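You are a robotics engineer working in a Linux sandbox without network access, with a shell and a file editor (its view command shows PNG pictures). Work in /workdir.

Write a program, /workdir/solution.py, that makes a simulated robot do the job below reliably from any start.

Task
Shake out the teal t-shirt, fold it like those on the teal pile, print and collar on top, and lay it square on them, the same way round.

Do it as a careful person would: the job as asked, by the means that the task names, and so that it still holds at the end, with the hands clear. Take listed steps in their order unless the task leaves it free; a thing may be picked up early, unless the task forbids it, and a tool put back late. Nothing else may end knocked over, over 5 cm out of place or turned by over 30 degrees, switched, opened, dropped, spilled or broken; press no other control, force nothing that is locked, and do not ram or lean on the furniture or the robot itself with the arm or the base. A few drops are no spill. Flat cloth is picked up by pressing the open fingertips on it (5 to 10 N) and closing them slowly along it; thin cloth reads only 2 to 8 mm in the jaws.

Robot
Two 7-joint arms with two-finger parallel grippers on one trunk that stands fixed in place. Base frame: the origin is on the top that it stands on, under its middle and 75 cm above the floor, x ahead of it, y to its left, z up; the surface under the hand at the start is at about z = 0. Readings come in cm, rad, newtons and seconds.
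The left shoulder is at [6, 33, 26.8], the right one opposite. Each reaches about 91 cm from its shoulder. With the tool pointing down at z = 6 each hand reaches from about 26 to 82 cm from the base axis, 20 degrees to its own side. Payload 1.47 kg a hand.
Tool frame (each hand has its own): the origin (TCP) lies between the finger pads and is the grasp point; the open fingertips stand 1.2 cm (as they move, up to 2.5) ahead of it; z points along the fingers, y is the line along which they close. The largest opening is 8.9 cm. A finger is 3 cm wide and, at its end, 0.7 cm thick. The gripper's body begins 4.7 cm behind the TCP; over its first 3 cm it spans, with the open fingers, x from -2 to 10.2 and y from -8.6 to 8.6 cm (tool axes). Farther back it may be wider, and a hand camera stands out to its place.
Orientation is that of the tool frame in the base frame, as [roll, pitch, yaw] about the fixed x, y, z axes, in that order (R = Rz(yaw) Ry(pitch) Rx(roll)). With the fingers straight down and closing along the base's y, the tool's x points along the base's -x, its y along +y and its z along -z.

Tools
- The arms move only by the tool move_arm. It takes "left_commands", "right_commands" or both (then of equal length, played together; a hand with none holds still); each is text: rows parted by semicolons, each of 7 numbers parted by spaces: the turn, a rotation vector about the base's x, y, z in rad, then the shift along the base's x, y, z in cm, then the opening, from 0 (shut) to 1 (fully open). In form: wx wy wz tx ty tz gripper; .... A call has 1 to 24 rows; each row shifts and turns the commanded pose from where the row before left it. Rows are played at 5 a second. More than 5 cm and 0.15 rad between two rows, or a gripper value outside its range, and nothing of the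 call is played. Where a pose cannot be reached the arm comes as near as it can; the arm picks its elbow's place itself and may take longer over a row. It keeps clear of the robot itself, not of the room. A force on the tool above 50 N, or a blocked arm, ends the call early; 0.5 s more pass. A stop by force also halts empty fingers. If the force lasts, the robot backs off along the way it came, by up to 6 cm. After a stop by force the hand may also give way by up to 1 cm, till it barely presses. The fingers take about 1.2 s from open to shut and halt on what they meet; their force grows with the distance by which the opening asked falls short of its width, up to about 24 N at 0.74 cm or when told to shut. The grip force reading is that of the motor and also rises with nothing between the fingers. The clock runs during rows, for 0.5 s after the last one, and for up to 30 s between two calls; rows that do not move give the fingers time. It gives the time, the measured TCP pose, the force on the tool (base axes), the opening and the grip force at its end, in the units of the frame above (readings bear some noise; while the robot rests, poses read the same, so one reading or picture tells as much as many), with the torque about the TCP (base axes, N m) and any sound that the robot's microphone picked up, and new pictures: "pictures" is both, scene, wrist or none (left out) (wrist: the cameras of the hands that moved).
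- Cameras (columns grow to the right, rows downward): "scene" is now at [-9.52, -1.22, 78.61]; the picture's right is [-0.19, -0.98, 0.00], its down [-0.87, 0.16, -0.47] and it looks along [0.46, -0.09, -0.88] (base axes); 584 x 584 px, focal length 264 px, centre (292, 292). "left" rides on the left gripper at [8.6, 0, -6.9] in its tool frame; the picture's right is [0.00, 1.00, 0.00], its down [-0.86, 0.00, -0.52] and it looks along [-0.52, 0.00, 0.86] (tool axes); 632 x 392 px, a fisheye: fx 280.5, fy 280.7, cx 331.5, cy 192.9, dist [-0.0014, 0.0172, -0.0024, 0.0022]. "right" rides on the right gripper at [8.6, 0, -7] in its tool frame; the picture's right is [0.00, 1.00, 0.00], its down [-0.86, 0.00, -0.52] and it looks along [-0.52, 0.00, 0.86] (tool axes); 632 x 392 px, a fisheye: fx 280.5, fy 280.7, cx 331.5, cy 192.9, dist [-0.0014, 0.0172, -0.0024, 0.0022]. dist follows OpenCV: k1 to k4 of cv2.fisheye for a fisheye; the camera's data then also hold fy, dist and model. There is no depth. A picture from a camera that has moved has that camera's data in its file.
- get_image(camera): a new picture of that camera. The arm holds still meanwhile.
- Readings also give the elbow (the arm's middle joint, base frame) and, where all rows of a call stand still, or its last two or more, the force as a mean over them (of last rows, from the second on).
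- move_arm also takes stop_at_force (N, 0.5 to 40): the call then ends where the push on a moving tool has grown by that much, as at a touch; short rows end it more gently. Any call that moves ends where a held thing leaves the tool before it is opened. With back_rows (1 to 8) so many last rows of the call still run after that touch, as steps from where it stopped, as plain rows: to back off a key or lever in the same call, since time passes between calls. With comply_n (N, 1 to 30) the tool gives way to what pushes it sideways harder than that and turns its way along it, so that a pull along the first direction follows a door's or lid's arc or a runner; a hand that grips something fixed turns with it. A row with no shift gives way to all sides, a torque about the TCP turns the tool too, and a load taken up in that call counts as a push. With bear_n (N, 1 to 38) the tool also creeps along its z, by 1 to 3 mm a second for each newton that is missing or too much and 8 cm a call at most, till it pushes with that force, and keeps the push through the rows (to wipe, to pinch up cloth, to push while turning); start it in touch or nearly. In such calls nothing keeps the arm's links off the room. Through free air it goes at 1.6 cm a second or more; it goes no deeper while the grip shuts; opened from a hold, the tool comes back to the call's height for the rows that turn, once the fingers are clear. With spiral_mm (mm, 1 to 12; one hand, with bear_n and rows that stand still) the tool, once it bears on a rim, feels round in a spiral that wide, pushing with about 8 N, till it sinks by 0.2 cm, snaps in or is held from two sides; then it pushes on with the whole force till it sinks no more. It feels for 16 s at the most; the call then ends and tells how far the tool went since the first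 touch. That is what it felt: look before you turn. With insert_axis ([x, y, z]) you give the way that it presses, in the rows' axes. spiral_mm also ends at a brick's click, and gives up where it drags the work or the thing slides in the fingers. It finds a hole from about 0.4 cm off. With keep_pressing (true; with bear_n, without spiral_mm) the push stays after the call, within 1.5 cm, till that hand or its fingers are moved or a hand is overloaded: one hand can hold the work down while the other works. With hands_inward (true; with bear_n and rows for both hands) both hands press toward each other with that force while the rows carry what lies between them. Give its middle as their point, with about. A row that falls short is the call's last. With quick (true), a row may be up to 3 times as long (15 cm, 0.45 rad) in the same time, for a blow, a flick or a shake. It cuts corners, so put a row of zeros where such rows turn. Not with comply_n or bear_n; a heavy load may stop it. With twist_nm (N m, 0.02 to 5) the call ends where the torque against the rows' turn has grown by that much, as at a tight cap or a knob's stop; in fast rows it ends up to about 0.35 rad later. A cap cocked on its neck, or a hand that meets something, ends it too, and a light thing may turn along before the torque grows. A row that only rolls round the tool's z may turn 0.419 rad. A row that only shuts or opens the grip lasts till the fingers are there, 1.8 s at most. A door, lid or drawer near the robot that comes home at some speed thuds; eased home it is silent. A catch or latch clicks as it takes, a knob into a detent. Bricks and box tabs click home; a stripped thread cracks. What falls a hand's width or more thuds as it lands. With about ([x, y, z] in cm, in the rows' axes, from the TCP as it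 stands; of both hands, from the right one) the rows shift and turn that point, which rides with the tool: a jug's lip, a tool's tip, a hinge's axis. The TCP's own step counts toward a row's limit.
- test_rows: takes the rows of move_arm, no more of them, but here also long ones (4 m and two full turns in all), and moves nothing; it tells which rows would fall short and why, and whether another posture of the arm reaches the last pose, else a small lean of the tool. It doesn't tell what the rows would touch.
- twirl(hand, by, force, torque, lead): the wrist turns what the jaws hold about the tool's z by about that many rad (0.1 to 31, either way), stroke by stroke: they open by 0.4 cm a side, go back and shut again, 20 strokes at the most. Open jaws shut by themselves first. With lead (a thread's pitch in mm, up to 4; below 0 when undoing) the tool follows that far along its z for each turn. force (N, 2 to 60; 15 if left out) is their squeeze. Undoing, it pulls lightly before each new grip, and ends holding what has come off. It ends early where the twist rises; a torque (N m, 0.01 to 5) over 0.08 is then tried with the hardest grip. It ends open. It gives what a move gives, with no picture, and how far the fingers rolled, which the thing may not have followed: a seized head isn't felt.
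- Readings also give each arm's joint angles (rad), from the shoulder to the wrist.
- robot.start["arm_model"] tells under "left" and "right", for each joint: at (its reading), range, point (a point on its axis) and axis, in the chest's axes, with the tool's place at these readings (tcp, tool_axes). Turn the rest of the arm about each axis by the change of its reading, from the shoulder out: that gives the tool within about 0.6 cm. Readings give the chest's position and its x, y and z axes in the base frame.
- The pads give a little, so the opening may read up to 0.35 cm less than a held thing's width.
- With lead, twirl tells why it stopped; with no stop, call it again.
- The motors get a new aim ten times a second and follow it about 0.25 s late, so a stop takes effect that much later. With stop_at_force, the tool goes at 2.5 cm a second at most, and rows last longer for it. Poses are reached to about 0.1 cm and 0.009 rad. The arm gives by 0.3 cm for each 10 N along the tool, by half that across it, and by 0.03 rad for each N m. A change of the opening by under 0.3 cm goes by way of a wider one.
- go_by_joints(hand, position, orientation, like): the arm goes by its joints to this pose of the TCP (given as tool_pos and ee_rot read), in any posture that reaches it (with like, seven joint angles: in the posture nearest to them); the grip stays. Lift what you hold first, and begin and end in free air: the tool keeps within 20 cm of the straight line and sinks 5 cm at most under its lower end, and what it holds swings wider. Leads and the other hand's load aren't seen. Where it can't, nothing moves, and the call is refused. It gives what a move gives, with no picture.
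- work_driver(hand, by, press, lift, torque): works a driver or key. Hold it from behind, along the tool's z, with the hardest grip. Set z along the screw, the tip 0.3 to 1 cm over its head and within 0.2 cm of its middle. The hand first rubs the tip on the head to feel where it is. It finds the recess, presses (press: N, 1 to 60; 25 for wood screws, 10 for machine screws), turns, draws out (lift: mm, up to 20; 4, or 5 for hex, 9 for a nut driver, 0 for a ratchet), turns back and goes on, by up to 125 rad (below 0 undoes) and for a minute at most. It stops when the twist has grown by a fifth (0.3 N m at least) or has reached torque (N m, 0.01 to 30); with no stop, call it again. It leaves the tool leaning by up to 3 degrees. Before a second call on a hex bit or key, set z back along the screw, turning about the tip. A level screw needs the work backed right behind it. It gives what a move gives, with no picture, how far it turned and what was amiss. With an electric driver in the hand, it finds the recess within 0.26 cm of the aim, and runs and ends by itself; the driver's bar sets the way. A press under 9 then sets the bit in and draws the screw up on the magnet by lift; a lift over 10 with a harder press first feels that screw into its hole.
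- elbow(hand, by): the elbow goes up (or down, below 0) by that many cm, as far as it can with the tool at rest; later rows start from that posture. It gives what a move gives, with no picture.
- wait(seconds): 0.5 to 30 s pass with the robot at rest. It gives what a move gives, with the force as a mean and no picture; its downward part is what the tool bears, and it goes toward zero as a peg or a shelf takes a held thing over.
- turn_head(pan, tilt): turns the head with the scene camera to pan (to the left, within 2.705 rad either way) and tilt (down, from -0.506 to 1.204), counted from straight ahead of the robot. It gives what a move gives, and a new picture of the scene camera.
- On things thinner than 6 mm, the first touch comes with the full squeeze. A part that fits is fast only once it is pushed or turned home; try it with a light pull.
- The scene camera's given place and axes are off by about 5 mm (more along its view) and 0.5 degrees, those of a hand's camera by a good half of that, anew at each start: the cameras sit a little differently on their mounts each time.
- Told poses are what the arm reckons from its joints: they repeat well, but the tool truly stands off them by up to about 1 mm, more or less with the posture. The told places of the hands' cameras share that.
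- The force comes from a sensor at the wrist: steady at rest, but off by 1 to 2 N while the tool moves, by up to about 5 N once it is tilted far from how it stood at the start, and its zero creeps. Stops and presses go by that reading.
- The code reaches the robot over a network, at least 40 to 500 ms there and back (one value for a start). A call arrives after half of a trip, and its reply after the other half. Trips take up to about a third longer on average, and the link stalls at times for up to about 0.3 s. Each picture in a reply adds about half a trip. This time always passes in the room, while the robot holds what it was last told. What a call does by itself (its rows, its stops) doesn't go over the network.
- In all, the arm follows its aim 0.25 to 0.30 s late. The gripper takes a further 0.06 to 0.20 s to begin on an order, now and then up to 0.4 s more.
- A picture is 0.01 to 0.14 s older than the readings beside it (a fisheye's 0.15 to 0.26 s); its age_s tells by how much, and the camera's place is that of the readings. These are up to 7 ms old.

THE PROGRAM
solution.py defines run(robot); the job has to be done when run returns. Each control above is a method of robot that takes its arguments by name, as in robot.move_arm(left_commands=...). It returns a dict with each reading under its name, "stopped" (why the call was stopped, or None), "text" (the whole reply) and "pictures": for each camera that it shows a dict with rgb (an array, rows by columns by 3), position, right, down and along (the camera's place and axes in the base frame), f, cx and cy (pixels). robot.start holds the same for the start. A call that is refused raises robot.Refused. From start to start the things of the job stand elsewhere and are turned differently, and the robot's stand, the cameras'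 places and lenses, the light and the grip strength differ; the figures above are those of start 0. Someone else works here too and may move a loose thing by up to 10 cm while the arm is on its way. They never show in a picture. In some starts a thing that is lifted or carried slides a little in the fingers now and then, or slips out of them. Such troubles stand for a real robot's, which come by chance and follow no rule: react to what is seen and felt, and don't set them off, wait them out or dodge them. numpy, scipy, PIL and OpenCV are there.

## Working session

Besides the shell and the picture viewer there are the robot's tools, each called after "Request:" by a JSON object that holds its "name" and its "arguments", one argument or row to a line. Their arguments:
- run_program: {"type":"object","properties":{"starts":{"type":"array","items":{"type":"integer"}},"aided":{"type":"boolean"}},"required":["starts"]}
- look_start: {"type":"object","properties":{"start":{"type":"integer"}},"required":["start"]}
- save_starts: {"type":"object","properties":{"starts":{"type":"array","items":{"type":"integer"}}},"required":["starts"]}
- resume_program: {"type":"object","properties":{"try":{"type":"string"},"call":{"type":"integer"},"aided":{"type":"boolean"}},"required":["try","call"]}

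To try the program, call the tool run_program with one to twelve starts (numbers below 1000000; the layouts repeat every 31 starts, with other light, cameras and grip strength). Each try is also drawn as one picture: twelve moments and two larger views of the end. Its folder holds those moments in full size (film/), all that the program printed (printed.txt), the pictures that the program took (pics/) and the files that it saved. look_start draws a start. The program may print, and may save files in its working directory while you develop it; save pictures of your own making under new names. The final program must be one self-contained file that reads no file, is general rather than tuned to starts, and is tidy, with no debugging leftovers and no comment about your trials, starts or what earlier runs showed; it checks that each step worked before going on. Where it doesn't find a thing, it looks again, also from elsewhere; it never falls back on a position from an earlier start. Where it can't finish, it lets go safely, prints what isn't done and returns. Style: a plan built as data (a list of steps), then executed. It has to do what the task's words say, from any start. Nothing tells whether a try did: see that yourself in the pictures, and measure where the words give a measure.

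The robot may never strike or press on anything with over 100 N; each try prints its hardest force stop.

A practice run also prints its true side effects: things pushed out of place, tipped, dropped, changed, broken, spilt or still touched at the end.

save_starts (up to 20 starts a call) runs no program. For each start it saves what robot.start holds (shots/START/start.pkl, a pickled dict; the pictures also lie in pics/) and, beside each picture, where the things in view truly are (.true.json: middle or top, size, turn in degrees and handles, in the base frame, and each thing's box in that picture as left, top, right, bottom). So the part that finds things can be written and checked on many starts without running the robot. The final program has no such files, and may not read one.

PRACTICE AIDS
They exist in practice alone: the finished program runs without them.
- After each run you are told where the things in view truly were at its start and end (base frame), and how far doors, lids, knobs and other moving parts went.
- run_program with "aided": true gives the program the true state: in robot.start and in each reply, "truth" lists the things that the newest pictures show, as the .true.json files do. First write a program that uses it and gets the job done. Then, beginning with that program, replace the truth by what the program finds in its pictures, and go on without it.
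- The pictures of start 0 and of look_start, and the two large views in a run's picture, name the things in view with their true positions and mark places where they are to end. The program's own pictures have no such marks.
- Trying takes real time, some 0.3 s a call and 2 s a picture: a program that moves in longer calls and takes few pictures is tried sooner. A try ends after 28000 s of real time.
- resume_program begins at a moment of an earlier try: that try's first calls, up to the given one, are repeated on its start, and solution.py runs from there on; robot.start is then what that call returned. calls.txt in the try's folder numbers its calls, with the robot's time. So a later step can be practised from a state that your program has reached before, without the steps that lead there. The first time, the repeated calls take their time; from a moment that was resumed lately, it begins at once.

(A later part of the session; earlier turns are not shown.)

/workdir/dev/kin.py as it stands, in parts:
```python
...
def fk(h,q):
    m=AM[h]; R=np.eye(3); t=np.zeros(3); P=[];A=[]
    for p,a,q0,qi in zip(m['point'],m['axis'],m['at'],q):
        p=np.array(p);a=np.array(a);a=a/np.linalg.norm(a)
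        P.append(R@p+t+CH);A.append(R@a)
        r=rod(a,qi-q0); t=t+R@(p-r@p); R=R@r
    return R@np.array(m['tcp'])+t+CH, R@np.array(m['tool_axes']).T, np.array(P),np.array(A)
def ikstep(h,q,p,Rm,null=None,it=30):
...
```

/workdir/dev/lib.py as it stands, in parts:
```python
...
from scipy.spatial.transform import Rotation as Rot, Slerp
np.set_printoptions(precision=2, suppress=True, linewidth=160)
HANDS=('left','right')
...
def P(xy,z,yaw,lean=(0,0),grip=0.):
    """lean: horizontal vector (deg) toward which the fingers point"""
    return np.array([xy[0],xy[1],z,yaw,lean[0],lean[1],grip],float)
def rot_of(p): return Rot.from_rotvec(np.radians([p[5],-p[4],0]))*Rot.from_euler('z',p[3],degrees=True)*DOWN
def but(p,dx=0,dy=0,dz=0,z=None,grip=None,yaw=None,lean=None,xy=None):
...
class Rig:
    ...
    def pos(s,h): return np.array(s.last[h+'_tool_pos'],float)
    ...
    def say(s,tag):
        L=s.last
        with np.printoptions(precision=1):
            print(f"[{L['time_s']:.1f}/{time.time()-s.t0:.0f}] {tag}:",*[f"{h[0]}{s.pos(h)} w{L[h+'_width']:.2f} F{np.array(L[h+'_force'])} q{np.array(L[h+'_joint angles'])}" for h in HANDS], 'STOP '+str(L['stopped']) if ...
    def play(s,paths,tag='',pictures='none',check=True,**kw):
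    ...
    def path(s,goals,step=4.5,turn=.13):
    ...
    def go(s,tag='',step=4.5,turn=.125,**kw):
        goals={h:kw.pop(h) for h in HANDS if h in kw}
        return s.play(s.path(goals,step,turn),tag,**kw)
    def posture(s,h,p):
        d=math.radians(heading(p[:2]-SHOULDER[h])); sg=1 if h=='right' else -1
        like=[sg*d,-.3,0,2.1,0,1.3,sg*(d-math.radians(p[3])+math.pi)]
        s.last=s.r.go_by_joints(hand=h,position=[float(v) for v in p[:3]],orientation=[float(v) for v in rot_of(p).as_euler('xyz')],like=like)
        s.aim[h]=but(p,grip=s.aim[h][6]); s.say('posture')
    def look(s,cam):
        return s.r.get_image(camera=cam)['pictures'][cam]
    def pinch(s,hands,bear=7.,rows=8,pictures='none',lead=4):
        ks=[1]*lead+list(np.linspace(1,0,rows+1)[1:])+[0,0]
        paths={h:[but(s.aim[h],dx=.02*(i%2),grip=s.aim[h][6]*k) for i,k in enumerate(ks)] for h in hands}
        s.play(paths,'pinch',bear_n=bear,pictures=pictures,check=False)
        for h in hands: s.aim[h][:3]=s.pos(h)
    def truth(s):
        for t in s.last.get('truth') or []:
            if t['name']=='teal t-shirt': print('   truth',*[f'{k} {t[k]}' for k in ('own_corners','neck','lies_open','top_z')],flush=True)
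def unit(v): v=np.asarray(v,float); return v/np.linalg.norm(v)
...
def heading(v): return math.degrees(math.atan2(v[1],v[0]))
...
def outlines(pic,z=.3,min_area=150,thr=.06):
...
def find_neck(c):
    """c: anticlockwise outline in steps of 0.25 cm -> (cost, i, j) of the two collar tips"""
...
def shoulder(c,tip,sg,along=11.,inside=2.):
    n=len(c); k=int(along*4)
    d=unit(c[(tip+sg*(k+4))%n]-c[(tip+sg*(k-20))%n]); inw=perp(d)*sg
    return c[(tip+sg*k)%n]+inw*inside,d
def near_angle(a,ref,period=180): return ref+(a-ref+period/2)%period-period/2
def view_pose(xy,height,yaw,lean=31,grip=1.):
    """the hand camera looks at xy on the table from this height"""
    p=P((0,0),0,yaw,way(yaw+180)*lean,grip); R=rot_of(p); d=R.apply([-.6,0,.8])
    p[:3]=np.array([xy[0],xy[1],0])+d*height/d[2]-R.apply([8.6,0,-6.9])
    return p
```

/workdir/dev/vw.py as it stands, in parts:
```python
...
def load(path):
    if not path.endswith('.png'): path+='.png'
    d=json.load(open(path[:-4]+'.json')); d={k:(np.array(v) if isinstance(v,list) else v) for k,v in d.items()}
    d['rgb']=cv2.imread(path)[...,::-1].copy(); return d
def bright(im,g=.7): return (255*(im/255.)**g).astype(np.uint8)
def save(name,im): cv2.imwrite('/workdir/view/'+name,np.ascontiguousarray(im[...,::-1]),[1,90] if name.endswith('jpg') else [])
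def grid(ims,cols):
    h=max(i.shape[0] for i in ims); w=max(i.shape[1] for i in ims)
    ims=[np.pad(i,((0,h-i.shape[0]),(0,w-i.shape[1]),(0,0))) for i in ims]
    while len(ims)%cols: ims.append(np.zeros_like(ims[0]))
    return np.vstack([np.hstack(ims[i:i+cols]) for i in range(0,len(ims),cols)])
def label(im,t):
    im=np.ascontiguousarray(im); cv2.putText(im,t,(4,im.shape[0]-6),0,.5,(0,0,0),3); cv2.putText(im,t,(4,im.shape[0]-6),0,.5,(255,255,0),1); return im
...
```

View /workdir/view/v.jpg

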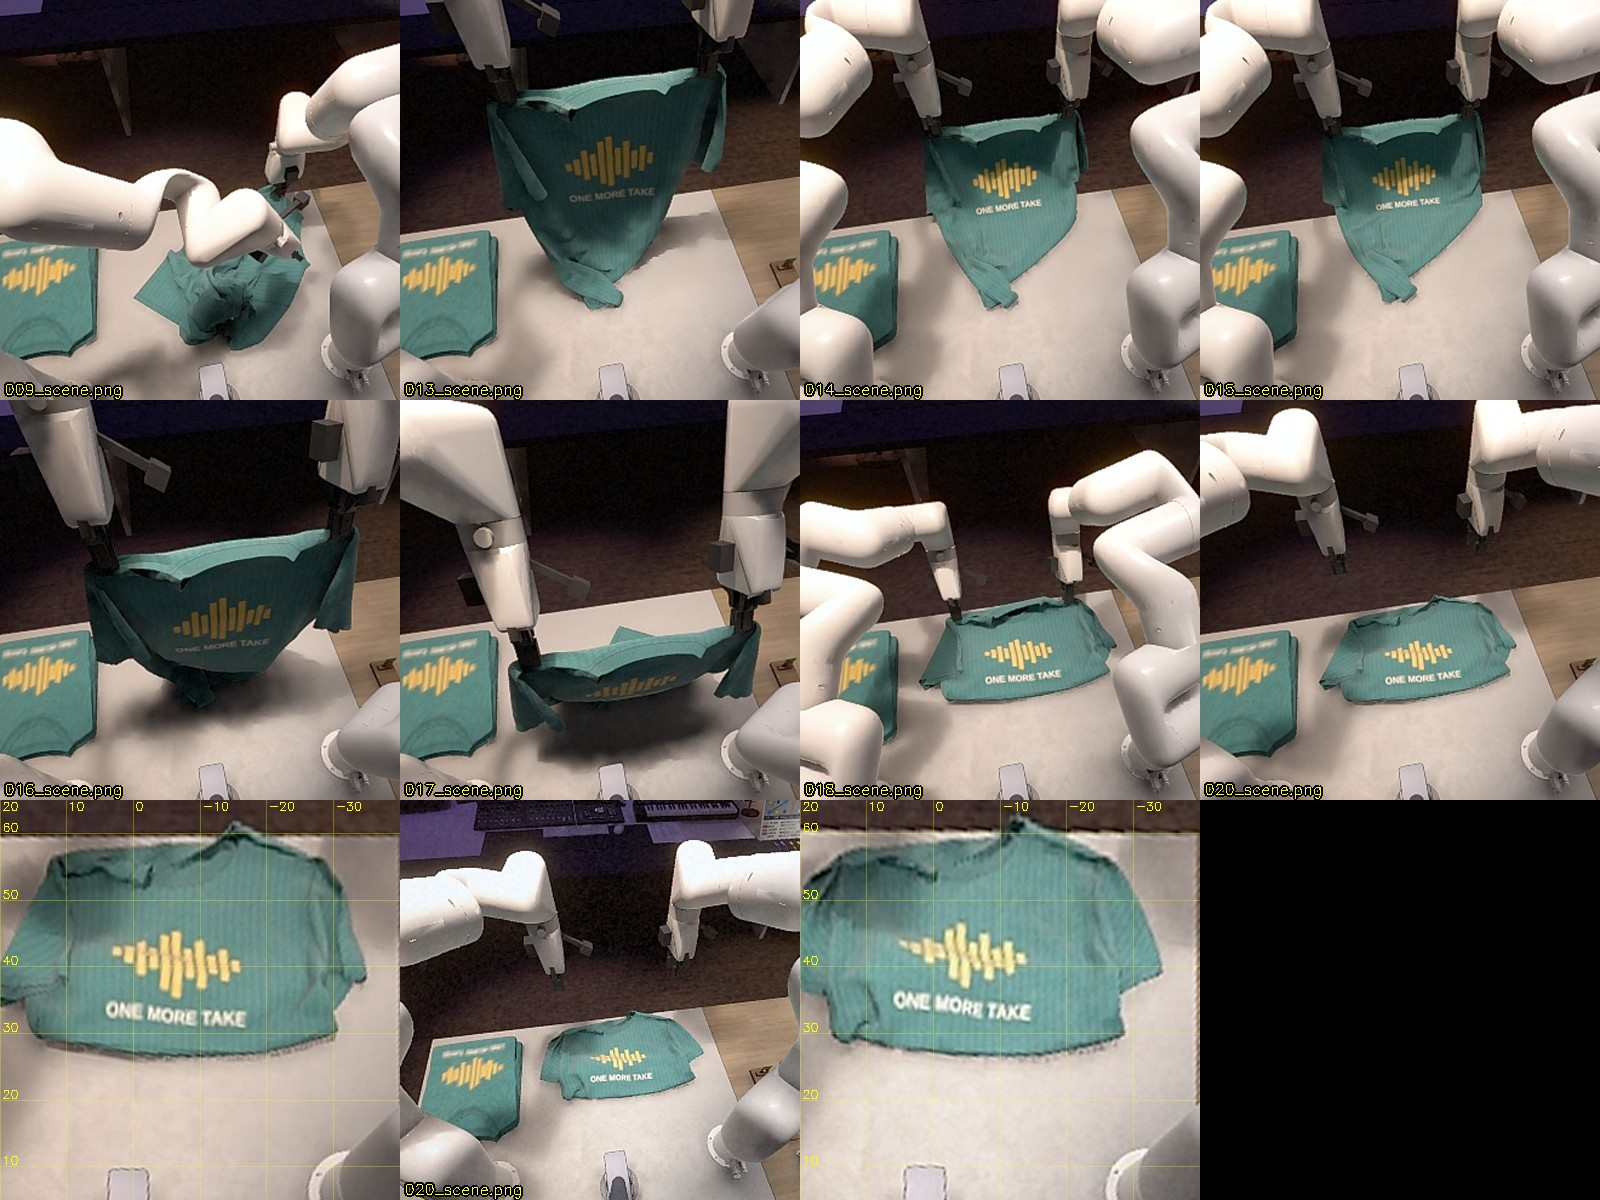

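```bash
cd /workdir; python3 - <<'E'
s=open('dev/lib.py').read()
s=s.replace("""'STOP '+str(L['stopped']) if L.get('stopped') else '',flush=True)""","""'STOP '+str(L['stopped']) if L.get('stopped') else '',flush=True)""")
s=s.replace("np.set_printoptions(","_LOG=open('log.txt','w'); _print=print\ndef print(*a,**k): _print(*a,file=_LOG,flush=True)\nnp.set_printoptions(",1) if False else s
s=s.replace("""*[f"{h[0]}{s.pos(h)} w{L[h+'_width']:.2f} F{np.array(L[h+'_force'])} q{np.array(L[h+'_joint angles'])}" for h in HANDS]""","""*[f"{h[0]}{s.pos(h)} w{L[h+'_width']:.2f} F{np.array(L[h+'_force'])} e{L[h+'_elbow'][2]:.0f}" for h in HANDS]""")
s=s.replace("ks=[1]*lead+list(np.linspace(1,0,rows+1)[1:])+[0,0]","ks=[1]*lead+list(np.linspace(1,0,rows+1)[1:])")
s=s.replace("dx=.02*(i%2),","")
open('dev/lib.py','w').write(s)
E
cat > dev/head.py <<'E'
_print=print; _LOG=open('log.txt','w')
def print(*a,**k): _print(*a,file=_LOG,flush=True)
E
cat > dev/mk.sh <<'E'
#!/bin/bash
cd /workdir; cat dev/head.py dev/lib.py "$@" > solution.py; python3 -m py_compile solution.py
E
cat > dev/e4.py <<'E'
def neck_in(pic):
    c=min(outlines(pic)[:2],key=lambda c:c[:,1].mean()); b=find_neck(c); print('neck',[round(float(x[0]),1) for x in b[:3]],c[b[0][1]],c[b[0][2]]); return c,b[0][1],b[0][2]
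def run(robot):
    g=Rig(robot); fake=not hasattr(robot,'elbow')
    import json
    T=robot.start['truth'] if not fake else json.load(open('/workdir/shots/0/pics/000_scene.true.json'))['things']
    sh=[t for t in T if t['name']=='teal t-shirt'][0]; yp=max(t['centre'][1] for t in T if t['name'].startswith('folded'))
    N=np.array(sh['neck'][:2]); H=np.array(sh['own_corners'][1][:2]); rows=1 if yp>40 else 2
    g.posture('left',view_pose(H,24,150,10))
    g.posture('right',view_pose(N+[10,3],33,150,10))
    pic=g.look('right'); g.look('left')
    c,i,j=neck_in(pic if not fake else robot.start['pictures']['scene'])
    p,d=shoulder(c,j,1,12.,2.2); print(p,d)
    a=P(p,3.4,near_angle(heading(d)+90,90),grip=.45)
    u=unit(H-N); b=P(H-u*3.5,3.4,near_angle(heading(u),90),grip=.45)
    g.go('above',right=[but(a,z=10),a],left=[but(b,z=10),b],pictures='wrist')
    g.pinch(HANDS,rows=rows,pictures='wrist',lead=3)
    yc=yp-14-5-31
    def pair(x,z,w,lean=0,grip=0):
        return P((x,yc+w/2),z,90,(lean,0),grip),P((x,yc-w/2),z,90,(lean,0),grip)
    def both(tag,pts,**kw):
        Q=[pair(*a) for a in pts]
        g.go(tag,left=[a[0] for a in Q],right=[a[1] for a in Q],**kw); g.truth()
    both('lift',[(40,30,46),(44,54,50,20)],pictures='scene')
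    w=50
    while w<62 and not fake:
        F=(g.last['right_force'][1]-g.last['left_force'][1])/2
        if F>1.2: break
        w+=2; both('stretch',[(44,54,w,20)])
    print('w',w)
    both('out',[(68,52,w,45)],pictures='scene')
    Q=[pair(x,z,w,45) for x,z in [(68,40),(68,40),(68,52),(68,52)]*2+[(68,40)]]
    g.play({'left':[a[0] for a in Q],'right':[a[1] for a in Q]},'shake',quick=True,pictures='scene'); g.truth()
    both('drag',[(66,14,w,10),(48,7,w),(24,4,w)],pictures='scene')
    both('open',[(24,4,w,0,.45)])
    both('up',[(24,10,w,0,.45),(40,32,w,0,.45)],pictures='both')
E
dev/mk.sh dev/e4.py; cd /tmp; python3 /workdir/dev/fake.py 0 | cut -c1-200; cut -c1-150 log.txt
```

```text
   !! left short 0.0 q7 1.24 q4 3.04
   !! right short 6.1 q7 1.56 q4 3.16
[3.0/0] posture: l[35.8 15.9 15.7] w8.87 F[0. 0. 0.] e55 r[ 36.6 -14.   30.5] w8.87 F[0. 0. 0.] e55 
[6.0/0] posture: l[35.8 15.9 15.7] w8.87 F[0. 0. 0.] e55 r[ 44.  -28.2  24.7] w8.87 F[0. 0. 0.] e56 
neck [3.4, 11.0, 11.6] [ 18.1 -24.8] [ 32.81 -29.57]
[ 44.47 -26.05] [1.   0.07]
[9.2/0] above: l[31.2 14.8  3.4] w3.99 F[0. 0. 0.] e56 r[ 44.5 -26.1   3.4] w3.99 F[0. 0. 0.] e55 
[10.8/0] pinch: l[31.2 14.8  3.4] w0.43 F[0. 0. 0.] e56 r[ 44.5 -26.1   3.4] w0.43 F[0. 0. 0.] e55 
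[14.2/0] lift: l[44.  16.4 54. ] w0.43 F[0. 0. 0.] e56 r[ 44.  -33.6  54. ] w0.43 F[0. 0. 0.] e56 
w 50
[16.2/0] out: l[68.  16.4 52. ] w0.43 F[0. 0. 0.] e55 r[ 68.  -33.6  52. ] w0.43 F[0. 0. 0.] e56 
[18.8/0] shake: l[68.  16.4 40. ] w0.43 F[0. 0. 0.] e56 r[ 68.  -33.6  40. ] w0.43 F[0. 0. 0.] e56 
[23.0/0] drag: l[24.  16.4  4. ] w0.43 F[0. 0. 0.] e56 r[ 28.5 -33.8   8.1] w0.43 F[0. 0. 0.] e51 
{'left': (np.float64(0.00023517499489861783), 7.348109309323232e-05), 'right': (np.float64(6.129353366673831), 0.1048565864813345)} 
Traceback (most recent call last):
  File "/workdir/dev/fake.py", line 35, in <module>
    runpy.run_path('/workdir/solution.py')['run'](Fake(int(sys.argv[1]) if len(sys.argv)>1 else 0))
    ~~~~~~~~~~~~~~~~~~~~~~~~~~~~~~~~~~~~~~~~~~~~~^^^^^^^^^^^^^^^^^^^^^^^^^^^^^^^^^^^^^^^^^^^^^^^^^^
  File "/workdir/solution.py", line 213, in run
    both('drag',[(66,14,w,10),(48,7,w),(24,4,w)],pictures='scene')
    ~~~~^^^^^^^^^^^^^^^^^^^^^^^^^^^^^^^^^^^^^^^^^^^^^^^^^^^^^^^^^^
  File "/workdir/solution.py", line 202, in both
    g.go(tag,left=[a[0] for a in Q],right=[a[1] for a in Q],**kw); g.truth()
    ~~~~^^^^^^^^^^^^^^^^^^^^^^^^^^^^^^^^^^^^^^^^^^^^^^^^^^^^^^^^^
  File "/workdir/solution.py", line 109, in go
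    return s.play(s.path(goals,step,turn),tag,**kw)
           ~~~~~~^^^^^^^^^^^^^^^^^^^^^^^^^^^^^^^^^^
  File "/workdir/solution.py", line 95, in play
    s.say(tag); print(off,s.last['text'][-600:]); raise Trouble(tag)
                                                  ^^^^^^^^^^^^^^^^^^
<run_path>.Trouble: drag
```

Request:
{"name": "run_program", "arguments": {
  "starts": [0,3,9,13],
  "aided": true
}}

```text
start 0: the program crashed; ended at 37 s after 15 calls; force stops 0; side effects: studio tee is still touched; picture: runs/008_start0/film.png
truly, at the start (base frame, cm): teal t-shirt middle [28.2, -5.0, 2.1], its own corners (two of the hem, then the upper outer ends) [[20.6, -2.0, 0.2], [31.6, 18.3, 0.2], [49.4, -16.7, 1.8], [11.9, 2.9, 0.3]], the middle of its top edge [25.8, -26.5, 0.2], 40% lying open; folded teal t-shirt middle [36.6, 41.4, 2.9], turned 91.0 degrees; folded teal t-shirt middle [34.9, 40.9, 0.9], turned 89.0 degrees
truly, at the end (base frame, cm): teal t-shirt middle [43.2, -13.8, -0.8], its own corners (two of the hem, then the upper outer ends) [[60.9, 21.0, -6.5], [24.6, 24.4, 1.1], [38.6, -29.2, 0.7], [61.9, -33.8, -15.4]], the middle of its top edge [38.9, -43.4, 0.2], 69% lying open; circuit card middle [26.9, -51.5, 4.0], turned 90.0 degrees; microphone capsule middle [19.8, -51.5, 3.4], turned 90.0 degrees; parts rack middle [17.0, -51.5, 2.2], turned 90.0 degrees; rubber damper middle [24.0, -60.0, 0.5], turned 90.0 degrees; folded teal t-shirt middle [34.9, 40.9, 0.9], turned 89.0 degrees; pop screen middle [9.5, -51.5, 10.3], turned 90.0 degrees; folded teal t-shirt middle [36.6, 41.4, 2.9], turned 91.0 degrees; microphone chassis on its stand middle [17.0, -73.0, 5.6], turned 90.0 degrees
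Traceback (most recent call last):
  File "solution.py", line 213, in run
    both('drag',[(66,14,w,10),(48,7,w),(24,4,w)],pictures='scene')
    ~~~~^^^^^^^^^^^^^^^^^^^^^^^^^^^^^^^^^^^^^^^^^^^^^^^^^^^^^^^^^^
  File "solution.py", line 202, in both
    g.go(tag,left=[a[0] for a in Q],right=[a[1] for a in Q],**kw); g.truth()
    ~~~~^^^^^^^^^^^^^^^^^^^^^^^^^^^^^^^^^^^^^^^^^^^^^^^^^^^^^^^^^
  File "solution.py", line 109, in go
    return s.play(s.path(goals,step,turn),tag,**kw)
           ~~~~~~^^^^^^^^^^^^^^^^^^^^^^^^^^^^^^^^^^
  File "solution.py", line 95, in play
    s.say(tag); print(off,s.last['text'][-600:]); raise Trouble(tag)
                                                  ^^^^^^^^^^^^^^^^^^
<run_path>.Trouble: drag

start 3: the program crashed; ended at 24 s after 7 calls; force stops 1, the hardest at 50 N; side effects: studio tee is still touched; picture: runs/008_start3/film.png
truly, at the start (base frame, cm): teal t-shirt middle [31.1, -9.8, 2.1], its own corners (two of the hem, then the upper outer ends) [[24.2, -5.3, 0.2], [39.1, 12.3, 0.2], [49.5, -25.6, 1.8], [16.7, 1.2, 0.3]], the middle of its top edge [24.4, -30.4, 0.2], 40% lying open; folded teal t-shirt middle [36.7, 36.4, 2.9], turned 91.0 degrees; folded teal t-shirt middle [34.9, 35.9, 0.9], turned 89.0 degrees; circuit card middle [26.9, -56.5, 4.0], turned 90.0 degrees
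truly, at the end (base frame, cm): teal t-shirt middle [39.3, -16.6, 14.1], its own corners (two of the hem, then the upper outer ends) [[31.2, 3.4, 1.3], [40.8, 12.9, 36.0], [44.8, -37.3, 18.1], [20.4, -22.0, 0.1]], the middle of its top edge [39.1, -40.7, 20.6], 26% lying open; circuit card middle [26.9, -56.5, 4.0], turned 90.0 degrees; pop screen middle [9.5, -56.5, 10.3], turned 90.0 degrees; folded teal t-shirt middle [36.7, 36.4, 2.9], turned 91.0 degrees
Traceback (most recent call last):
  File "solution.py", line 203, in run
    both('lift',[(40,30,46),(44,54,50,20)],pictures='scene')
    ~~~~^^^^^^^^^^^^^^^^^^^^^^^^^^^^^^^^^^^^^^^^^^^^^^^^^^^^
  File "solution.py", line 202, in both
    g.go(tag,left=[a[0] for a in Q],right=[a[1] for a in Q],**kw); g.truth()
    ~~~~^^^^^^^^^^^^^^^^^^^^^^^^^^^^^^^^^^^^^^^^^^^^^^^^^^^^^^^^^
  File "solution.py", line 109, in go
    return s.play(s.path(goals,step,turn),tag,**kw)
           ~~~~~~^^^^^^^^^^^^^^^^^^^^^^^^^^^^^^^^^^
  File "solution.py", line 95, in play
    s.say(tag); print(off,s.last['text'][-600:]); raise Trouble(tag)
                                                  ^^^^^^^^^^^^^^^^^^
<run_path>.Trouble: lift

start 9: the program crashed; ended at 33 s after 16 calls; force stops 0; side effects: studio tee is still touched; picture: runs/008_start9/film.png
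truly, at the start (base frame, cm): teal t-shirt middle [30.5, -14.4, 2.1], its own corners (two of the hem, then the upper outer ends) [[22.6, -12.1, 0.2], [31.5, 9.1, 0.2], [52.8, -24.0, 1.8], [13.4, -8.1, 0.3]], the middle of its top edge [30.3, -36.1, 0.2], 40% lying open; folded teal t-shirt middle [36.6, 31.4, 2.9], turned 91.0 degrees; folded teal t-shirt middle [34.9, 30.9, 0.9], turned 89.0 degrees; circuit card middle [26.9, -61.5, 4.0], turned 90.0 degrees; microphone capsule middle [19.8, -61.5, 3.4], turned 90.0 degrees; parts rack middle [17.0, -61.5, 2.2], turned 90.0 degrees
truly, at the end (base frame, cm): teal t-shirt middle [70.1, -23.8, 18.0], its own corners (two of the hem, then the upper outer ends) [[71.8, 9.6, -5.1], [69.9, 14.4, 37.3], [72.9, -39.1, 25.1], [71.0, -43.8, -14.0]], the middle of its top edge [70.9, -53.3, 23.1], 11% lying open
Traceback (most recent call last):
  File "solution.py", line 213, in run
    both('drag',[(66,14,w,10),(48,7,w),(24,4,w)],pictures='scene')
    ~~~~^^^^^^^^^^^^^^^^^^^^^^^^^^^^^^^^^^^^^^^^^^^^^^^^^^^^^^^^^^
  File "solution.py", line 202, in both
    g.go(tag,left=[a[0] for a in Q],right=[a[1] for a in Q],**kw); g.truth()
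    ~~~~^^^^^^^^^^^^^^^^^^^^^^^^^^^^^^^^^^^^^^^^^^^^^^^^^^^^^^^^^
  File "solution.py", line 109, in go
    return s.play(s.path(goals,step,turn),tag,**kw)
           ~~~~~~^^^^^^^^^^^^^^^^^^^^^^^^^^^^^^^^^^
  File "solution.py", line 92, in play
    s.last=s.r.move_arm(**args,pictures=pictures if k+size>=n else 'none',**kw)
           ~~~~~~~~~~~~^^^^^^^^^^^^^^^^^^^^^^^^^^^^^^^^^^^^^^^^^^^^^^^^^^^^^^^^
Refused: row 1 steps farther than a row can; nothing moved

start 13: the program crashed; ended at 43 s after 17 calls; force stops 0; side effects: studio tee is still touched; picture: runs/008_start13/film.png
truly, at the start (base frame, cm): teal t-shirt middle [34.0, -0.6, 2.1], its own corners (two of the hem, then the upper outer ends) [[26.4, 2.7, 0.2], [38.3, 22.5, 0.2], [54.7, -13.2, 1.8], [18.0, 8.0, 0.3]], the middle of its top edge [30.7, -22.0, 0.2], 40% lying open; folded teal t-shirt middle [36.6, 41.4, 2.9], turned 91.0 degrees; folded teal t-shirt middle [34.9, 40.9, 0.9], turned 89.0 degrees
truly, at the end (base frame, cm): teal t-shirt middle [42.7, -14.6, -0.7], its own corners (two of the hem, then the upper outer ends) [[61.6, 20.0, -6.2], [26.5, 22.4, 0.4], [38.9, -30.5, 0.5], [62.4, -34.2, -14.5]], the middle of its top edge [38.3, -44.3, 0.2], 72% lying open; circuit card middle [26.9, -51.5, 4.0], turned 90.0 degrees; microphone capsule middle [19.8, -51.5, 3.4], turned 90.0 degrees; parts rack middle [17.0, -51.5, 2.2], turned 90.0 degrees; rubber damper middle [24.0, -60.0, 0.5], turned 90.0 degrees; folded teal t-shirt middle [34.9, 40.9, 0.9], turned 89.0 degrees; pop screen middle [9.5, -51.5, 10.3], turned 90.0 degrees; folded teal t-shirt middle [36.6, 41.4, 2.9], turned 91.0 degrees; microphone chassis on its stand middle [17.0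, -73.0, 5.6], turned 90.0 degrees
Traceback (most recent call last):
  File "solution.py", line 214, in run
    both('open',[(24,4,w,0,.45)])
    ~~~~^^^^^^^^^^^^^^^^^^^^^^^^^
  File "solution.py", line 202, in both
    g.go(tag,left=[a[0] for a in Q],right=[a[1] for a in Q],**kw); g.truth()
    ~~~~^^^^^^^^^^^^^^^^^^^^^^^^^^^^^^^^^^^^^^^^^^^^^^^^^^^^^^^^^
  File "solution.py", line 109, in go
    return s.play(s.path(goals,step,turn),tag,**kw)
           ~~~~~~^^^^^^^^^^^^^^^^^^^^^^^^^^^^^^^^^^
  File "solution.py", line 95, in play
    s.say(tag); print(off,s.last['text'][-600:]); raise Trouble(tag)
                                                  ^^^^^^^^^^^^^^^^^^
<run_path>.Trouble: open
```

```bash
cd /workdir; ls -l --time-style=full-iso runs/008*/printed.txt; cat runs/008_start0/log.txt | cut -c1-200
```

```text
-rw-r--r-- 1 agent agent  952 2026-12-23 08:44:10.591004638 +0000 runs/008_start0/printed.txt
-rw-r--r-- 1 agent agent  886 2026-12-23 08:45:31.371511699 +0000 runs/008_start13/printed.txt
-rw-r--r-- 1 agent agent  940 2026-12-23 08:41:53.611010789 +0000 runs/008_start3/printed.txt
-rw-r--r-- 1 agent agent 1201 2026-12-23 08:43:50.143005556 +0000 runs/008_start9/printed.txt
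[3.5/3] posture: l[35.8 15.9 15.6] w8.88 F[ 0.2 -0.2  0. ] e54 r[ 36.6 -14.   30.5] w8.88 F[0.1 0.  0. ] e55 
[8.2/8] posture: l[35.8 15.9 15.7] w8.88 F[ 0.  -0.2 -0.2] e54 r[ 44.  -28.2  24.7] w8.88 F[0.  0.1 0.3] e56 
neck [4.2, 9.6, 12.7] [ 17.85 -25.26] [ 32.3 -30.4]
[ 43.87 -26.72] [1.   0.08]
[12.4/25] above: l[31.1 14.8  3.4] w3.96 F[ 0.1  0.1 -0.1] e56 r[ 43.9 -26.8   3.3] w4.00 F[-0.4  0.2  0.4] e55 
[15.6/69] pinch: l[31.3 14.7  2.7] w0.28 F[-1.8 -0.1  8.5] e56 r[ 44.2 -26.7   2.8] w0.41 F[0.1 0.4 7.5] e55 
[19.3/127] lift: l[43.9 16.6 53.7] w0.28 F[ 0.4 -0.3 -0.6] e56 r[ 43.7 -33.6  53.6] w0.36 F[ 0.3  0.1 -0.5] e56 
   truth own_corners [[43.2, 20.3, 7.9], [44.9, 19.6, 51.3], [47.4, -31.2, 35.2], [42.2, -33.9, 0.3]] neck [48.1, -38.3, 36.1] lies_open 0.15 top_z 52.4
[20.5/138] stretch: l[44.  17.3 54. ] w0.28 F[ 0.2 -0.5 -0.7] e56 r[ 44.  -34.5  54. ] w0.36 F[ 0.3  0.2 -0.8] e56 
   truth own_corners [[42.8, 19.7, 8.0], [45.0, 20.3, 51.6], [47.7, -31.3, 35.6], [40.7, -33.8, 0.4]] neck [47.3, -39.5, 36.3] lies_open 0.15 top_z 52.8
[21.5/148] stretch: l[44.  18.4 54. ] w0.28 F[-0.2 -0.5 -0.6] e56 r[ 44.  -35.6  54. ] w0.36 F[ 0.2  0.1 -0.5] e56 
   truth own_corners [[43.3, 19.8, 7.9], [45.0, 21.4, 51.5], [48.4, -31.1, 35.9], [40.6, -33.9, 0.4]] neck [46.7, -40.6, 36.3] lies_open 0.15 top_z 52.9
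[22.6/158] stretch: l[44.  19.4 54. ] w0.28 F[ 0.2 -0.8 -0.7] e56 r[ 44.  -36.6  54. ] w0.36 F[ 0.   0.1 -0.8] e56 
   truth own_corners [[43.2, 19.8, 7.8], [45.0, 22.4, 51.6], [47.7, -30.4, 36.2], [40.7, -33.8, 0.4]] neck [46.2, -41.6, 36.2] lies_open 0.14 top_z 52.9
[23.6/168] stretch: l[44.  20.4 54. ] w0.28 F[-0.1 -0.9 -0.6] e56 r[ 44.  -37.6  53.9] w0.36 F[ 0.2  0.7 -0.8] e56 
   truth own_corners [[43.9, 19.7, 7.7], [45.0, 23.4, 51.5], [47.1, -29.8, 36.9], [40.8, -33.8, 0.3]] neck [46.2, -42.3, 36.1] lies_open 0.13 top_z 52.8
[24.6/177] stretch: l[44.  21.4 53.9] w0.28 F[ 0.1 -1.7 -0.6] e56 r[ 44.  -38.6  54. ] w0.36 F[ 0.1  1.4 -0.6] e56 
   truth own_corners [[44.2, 19.4, 7.6], [44.9, 24.3, 51.2], [47.2, -29.3, 38.1], [40.7, -33.8, 0.4]] neck [46.2, -43.2, 36.1] lies_open 0.11 top_z 52.9
w 60
[26.9/206] out: l[68.  21.4 52. ] w0.28 F[ 0.4 -1.8 -0.5] e56 r[ 68.1 -38.6  51.9] w0.36 F[ 0.3  1.3 -1.1] e56 
   truth own_corners [[72.7, 19.7, 6.2], [69.8, 24.4, 49.7], [73.2, -28.9, 37.0], [75.3, -33.7, -2.2]] neck [70.3, -43.4, 34.4] lies_open 0.15 top_z 51.3
[29.8/246] shake: l[68.  21.4 40. ] w0.24 F[ 0.4 -2.  -1.3] e56 r[ 67.9 -38.6  40. ] w0.36 F[ 0.6  1.2 -1.5] e56 
   truth own_corners [[69.2, 20.1, -6.0], [69.7, 24.3, 37.6], [72.4, -29.8, 24.4], [69.8, -34.2, -14.7]] neck [71.0, -43.3, 22.5] lies_open 0.1 top_z 39.2
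[37.1/337] drag: l[24.7 21.4  4.2] w0.24 F[ 0.  -0.8  0.3] e54 r[ 26.  -38.5   4.2] w0.36 F[0.  1.  0.6] e49 STOP stopped in row 17 (right hand): the arm was blocked (forearm on something outside); th
{'left': (np.float64(0.7134423592694785), 0.011898515739744344), 'right': (np.float64(1.9693907687404255), 0.021846332667964413)} es: [0.436, -0.822, -1.073, 3.094, -1.049, 0.84, 1.941]
right_elbow: [-9.9, -45.5, 48.59]
left joints allow a turn about the tool's z of: [2.793, -0.175]
right joints allow a turn about the tool's z of: [1.571, -5.061]
the right forearm leant on something, up to 124 N
chest position: [-0.0, 0.01, 26.79]
chest axes: [[1.0, -0.0001, 0.0], [0.0001, 1.0, 0.0], [0.0, 0.0, 1.0]]
head pan, tilt: [-0.187, 1.082]
hardest press of base, trunk or arm so far: 115 N
stops so far: 1
stopped in row 17 (right hand): the arm was blocked (forearm on something outside); the commanded pose is now the measured one
```

```bash
cd /workdir; for s in 3 9 13; do echo == $s; grep -E 'pinch|lift|drag|open|leant|hardest|stopped|^w|elbow' runs/008_start$s/log.txt | cut -c1-260; done; python3 - <<'E'
import sys; sys.path.insert(0,'dev')
from vw import *
ims=[]
for s in (0,3,13):
    f=sorted(glob.glob(f'runs/008_start{s}/film/*'))[-1]; ims.append(label(bright(cv2.imread(f)[...,::-1])[:,120:520],f[5:]))
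for f in sorted(glob.glob('runs/008_start0/pics/*scene.png'))[1:4:2]+sorted(glob.glob('runs/008_start13/pics/*scene.png'))[-1:]:
    p=load(f); ims.append(label(cv2.resize(bright(p['rgb'])[20:420,90:490],(400,400),interpolation=cv2.INTER_CUBIC),f[5:]))
save('v.jpg',grid(ims,3))
E
```

```text
== 3
[20.4/139] pinch: l[38.1  8.9  2.7] w0.36 F[-0.3 -0.6  5.6] e55 r[ 41.8 -34.6   2.7] w0.44 F[-0.8 -1.1  8.1] e56 
[23.6/201] lift: l[41.3 10.2 38.4] w0.32 F[-0.1 -0.1 -0.4] e56 r[ 41.2 -37.3  38.4] w0.40 F[-0.2  0.2 -0.8] e55 STOP stopped in row 11 (right hand): the force on the tool passed its limit at 50 N (the readings are from after the stop); the commanded pose is no
right_elbow: [-3.81, -35.39, 54.8]
stops so far: 1, the hardest at 50 N
stopped in row 11 (right hand): the force on the tool passed its limit at 50 N (the readings are from after the stop); the commanded pose is now the measured one
== 9
[18.4/132] pinch: l[31.5  5.5  2.7] w0.32 F[-0.1  0.1  7.7] e55 r[ 48.4 -35.2   2.8] w0.37 F[-0.3 -1.   7.4] e54 
[21.9/194] lift: l[44.   6.5 53.6] w0.28 F[ 0.2 -0.4 -0.8] e56 r[ 43.9 -43.5  53.7] w0.37 F[ 0.5  0.3 -1.2] e56 
   truth own_corners [[46.3, 8.5, 8.3], [44.1, 9.5, 51.3], [50.3, -39.4, 35.5], [42.8, -43.7, 0.8]] neck [48.6, -47.2, 37.0] lies_open 0.15 top_z 52.8
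   truth own_corners [[44.4, 8.6, 8.6], [44.1, 10.2, 51.6], [50.2, -39.9, 35.8], [42.4, -44.0, 0.3]] neck [48.0, -48.6, 37.2] lies_open 0.15 top_z 53.2
   truth own_corners [[44.6, 8.7, 8.5], [44.0, 11.2, 51.6], [50.1, -40.4, 35.8], [42.4, -44.1, 0.3]] neck [47.6, -49.6, 37.2] lies_open 0.15 top_z 53.2
   truth own_corners [[45.2, 8.5, 8.5], [44.0, 12.1, 51.6], [49.4, -40.6, 36.0], [42.3, -44.1, 0.3]] neck [47.4, -50.6, 37.0] lies_open 0.15 top_z 53.2
   truth own_corners [[45.0, 8.5, 8.5], [44.0, 13.1, 51.5], [48.5, -39.6, 36.7], [42.2, -43.9, 0.3]] neck [46.9, -51.5, 37.0] lies_open 0.14 top_z 53.2
   truth own_corners [[45.2, 8.5, 8.5], [44.0, 13.7, 51.3], [47.6, -39.9, 37.1], [42.3, -43.7, 0.3]] neck [46.8, -52.3, 36.8] lies_open 0.12 top_z 53.2
   truth own_corners [[45.8, 8.1, 8.4], [44.2, 14.3, 50.8], [48.2, -39.3, 38.3], [42.1, -43.7, 0.4]] neck [46.5, -53.3, 36.7] lies_open 0.11 top_z 53.2
w 62
   truth own_corners [[74.8, 8.6, 7.2], [69.7, 14.5, 49.2], [73.3, -39.4, 37.0], [75.9, -43.3, -1.5]] neck [71.8, -53.5, 35.3] lies_open 0.17 top_z 51.4
   truth own_corners [[72.1, 9.0, -4.3], [69.9, 14.5, 37.9], [71.0, -38.4, 26.7], [69.0, -43.8, -13.0]] neck [71.7, -53.2, 24.0] lies_open 0.11 top_z 40.2
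== 13
[19.3/123] pinch: l[37.9 19.   2.7] w0.32 F[-1.5  0.6  7. ] e56 r[ 48.7 -23.    2.7] w0.40 F[-0.2  0.3  7.3] e54 
[23.3/185] lift: l[43.9 16.4 53.8] w0.29 F[ 0.5 -0.1 -1. ] e56 r[ 43.9 -33.7  53.6] w0.40 F[ 0.4 -0.4 -1.1] e56 
   truth own_corners [[44.0, 19.8, 8.0], [44.4, 19.5, 51.6], [46.7, -32.3, 34.8], [41.3, -34.0, 0.7]] neck [47.4, -38.2, 36.9] lies_open 0.14 top_z 52.6
   truth own_corners [[44.4, 19.8, 8.0], [44.4, 20.4, 51.7], [47.5, -32.2, 35.2], [40.2, -33.8, 0.8]] neck [46.3, -39.3, 37.1] lies_open 0.15 top_z 52.9
   truth own_corners [[44.2, 19.9, 8.0], [44.1, 21.3, 51.8], [48.0, -31.8, 35.4], [40.2, -33.8, 0.8]] neck [46.0, -40.1, 37.0] lies_open 0.15 top_z 53.0
   truth own_corners [[44.4, 19.9, 8.0], [44.1, 22.3, 51.8], [48.0, -31.1, 35.7], [40.3, -33.8, 0.8]] neck [45.9, -41.0, 36.9] lies_open 0.14 top_z 52.9
   truth own_corners [[44.4, 19.7, 7.8], [44.0, 23.2, 51.7], [47.7, -30.2, 36.5], [40.2, -33.8, 0.8]] neck [45.8, -41.8, 36.9] lies_open 0.13 top_z 53.0
   truth own_corners [[44.7, 19.6, 7.9], [44.1, 24.0, 51.6], [47.5, -29.7, 37.4], [40.4, -33.7, 0.8]] neck [45.8, -42.6, 36.7] lies_open 0.12 top_z 52.9
   truth own_corners [[45.0, 19.1, 7.9], [44.8, 24.3, 50.5], [47.1, -30.5, 37.4], [40.4, -33.6, 0.8]] neck [45.8, -43.4, 36.7] lies_open 0.1 top_z 53.0
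w 62
   truth own_corners [[75.3, 19.1, 6.8], [70.3, 24.1, 49.3], [75.1, -30.4, 37.2], [73.2, -33.7, -1.6]] neck [72.2, -43.6, 35.4] lies_open 0.14 top_z 51.2
   truth own_corners [[69.9, 19.6, -5.0], [70.5, 24.0, 37.6], [71.2, -29.9, 25.2], [68.2, -34.0, -13.8]] neck [70.9, -43.8, 23.1] lies_open 0.11 top_z 39.7
[40.4/388] drag: l[24.1 22.5  3.4] w0.36 F[ 0.9 -1.   3.5] e55 r[ 24.  -39.5   3.5] w0.36 F[0.7 1.3 1.1] e51 
   truth own_corners [[61.4, 20.2, -6.4], [25.1, 23.3, 0.1], [38.7, -30.5, 0.5], [62.6, -34.1, -14.4]] neck [38.1, -44.1, 0.2] lies_open 0.72 top_z 2.3
[43.0/418] open: l[24.  22.5  3.6] w3.96 F[-0.5 -0.2  0. ] e55 r[ 25.1 -39.8   3.6] w3.96 F[-0.1  0.1  0.1] e50 STOP stopped in row 1 (right hand): the arm was blocked (forearm on something outside); the commanded pose is now the measured one
right_elbow: [-9.2, -43.5, 50.19]
the right forearm leant on something, up to 64 N
hardest press of base, trunk or arm so far: 63 N
stopped in row 1 (right hand): the arm was blocked (forearm on something outside); the commanded pose is now the measured one
```

View /workdir/view/v.jpg

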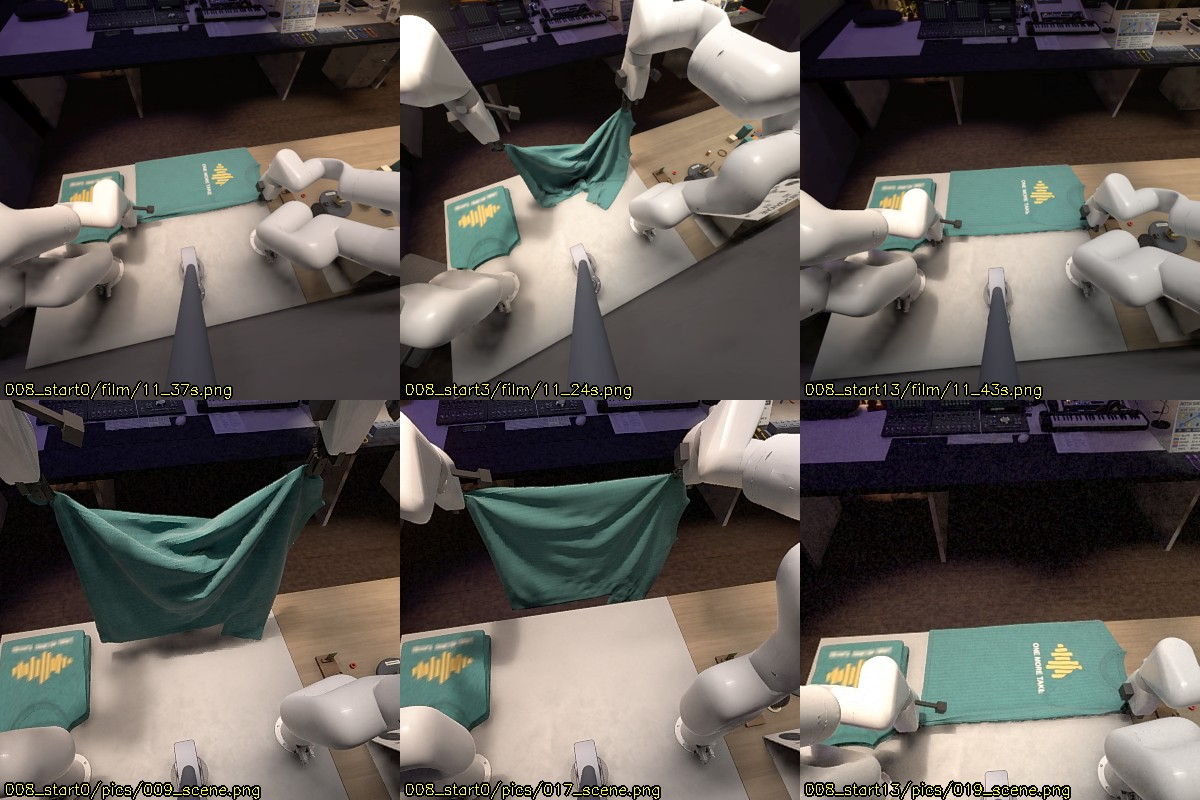

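```bash
cd /workdir; tail -12 runs/008_start3/log.txt | cut -c1-400; cat runs/008_start3/calls.txt; python3 - <<'E'
import sys; sys.path.insert(0,'dev')
from vw import *
from kin import *
ims=[]
for f in sorted(glob.glob(f'runs/008_start3/film/*'))[-4::3]: ims.append(label(bright(cv2.imread(f)[...,::-1])[:,120:520],f[5:]))
p=load('runs/004_start0/pics/004_right'); ims.append(bright(p['rgb']))
save('v.jpg',grid(ims,3))
print(fk('right',[0.436, -0.822, -1.073, 3.094, -1.049, 0.84, 1.941])[2])
for r in (22,25,28,31,34,38):
  o=[]
  for lean in (0,15,30):
    q,e=ikstep('right',[0,0,0,2.5,0,.5,0],np.array([6+r,-33,3]),rot_of(P((0,0),0,90,(-lean,0))).as_matrix(),null=lambda q:np.array([0,0,-.3*q[2],0,0,0,0])); o.append((q[[1,3]].round(2),fk('right',q)[2][3].round(0)))
  print(r,o)
E
```

```text
[23.6/201] lift: l[41.3 10.2 38.4] w0.32 F[-0.1 -0.1 -0.4] e56 r[ 41.2 -37.3  38.4] w0.40 F[-0.2  0.2 -0.8] e55 STOP stopped in row 11 (right hand): the force on the tool passed its limit at 50 N (the readings are from after the stop); the commanded pose is now the measured one
{'left': (np.float64(15.903628516788238), 0.22650487702802757), 'right': (np.float64(15.931431197478776), 0.2204986011586686)} idth: 0.4
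right_gripper_force: 21.3
right_joint angles: [0.141, -0.52, -0.194, 2.101, -0.096, 1.422, 1.548]
right_elbow: [-3.81, -35.39, 54.8]
left joints allow a turn about the tool's z of: [2.094, -4.189]
right joints allow a turn about the tool's z of: [1.745, -5.76]
chest position: [-0.0, 0.01, 26.8]
chest axes: [[1.0, 0.0, 0.0], [0.0, 1.0, 0.0], [0.0, 0.0, 1.0]]
head pan, tilt: [-0.428, 1.107]
stops so far: 1, the hardest at 50 N
stopped in row 11 (right hand): the force on the tool passed its limit at 50 N (the readings are from after the stop); the commanded pose is now the measured one
1 3.9 s go_by_joints
2 8.5 s go_by_joints
3 8.7 s get_image
4 9.0 s get_image
5 12.8 s move_arm
6 20.4 s move_arm
7 23.6 s move_arm
[[  6.   -33.    26.8 ]
 [  6.   -33.    26.8 ]
 [-13.45 -42.07  46.75]
 [ -9.96 -45.53  48.59]
 [ 18.75 -41.23  28.82]
 [ 18.75 -41.23  28.82]
 [ 25.87 -38.42  19.16]]
22 [(array([-0.4 ,  3.12]), array([ -1., -33.,  56.])), (array([-0.19,  2.9 ]), array([  6., -33.,  57.])), (array([0.03, 2.67]), array([ 12., -33.,  56.]))]
25 [(array([-0.27,  3.02]), array([  3., -33.,  56.])), (array([-0.1,  2.8]), array([  8., -33.,  56.])), (array([0.11, 2.57]), array([ 14., -33.,  55.]))]
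28 [(array([-0.16,  2.92]), array([  6., -33.,  57.])), (array([-0.01,  2.69]), array([ 11., -33.,  56.])), (array([0.19, 2.46]), array([ 17., -33.,  55.]))]
31 [(array([-0.07,  2.82]), array([  9., -33.,  56.])), (array([0.07, 2.59]), array([ 13., -33.,  56.])), (array([0.26, 2.35]), array([ 19., -33.,  54.]))]
34 [(array([0.01, 2.72]), array([ 12., -33.,  56.])), (array([0.15, 2.48]), array([ 16., -33.,  55.])), (array([0.34, 2.23]), array([ 21., -33.,  53.]))]
38 [(array([0.12, 2.58]), array([ 15., -33.,  55.])), (array([0.25, 2.33]), array([ 18., -33.,  54.])), (array([0.44, 2.07]), array([ 23., -33.,  51.]))]
```

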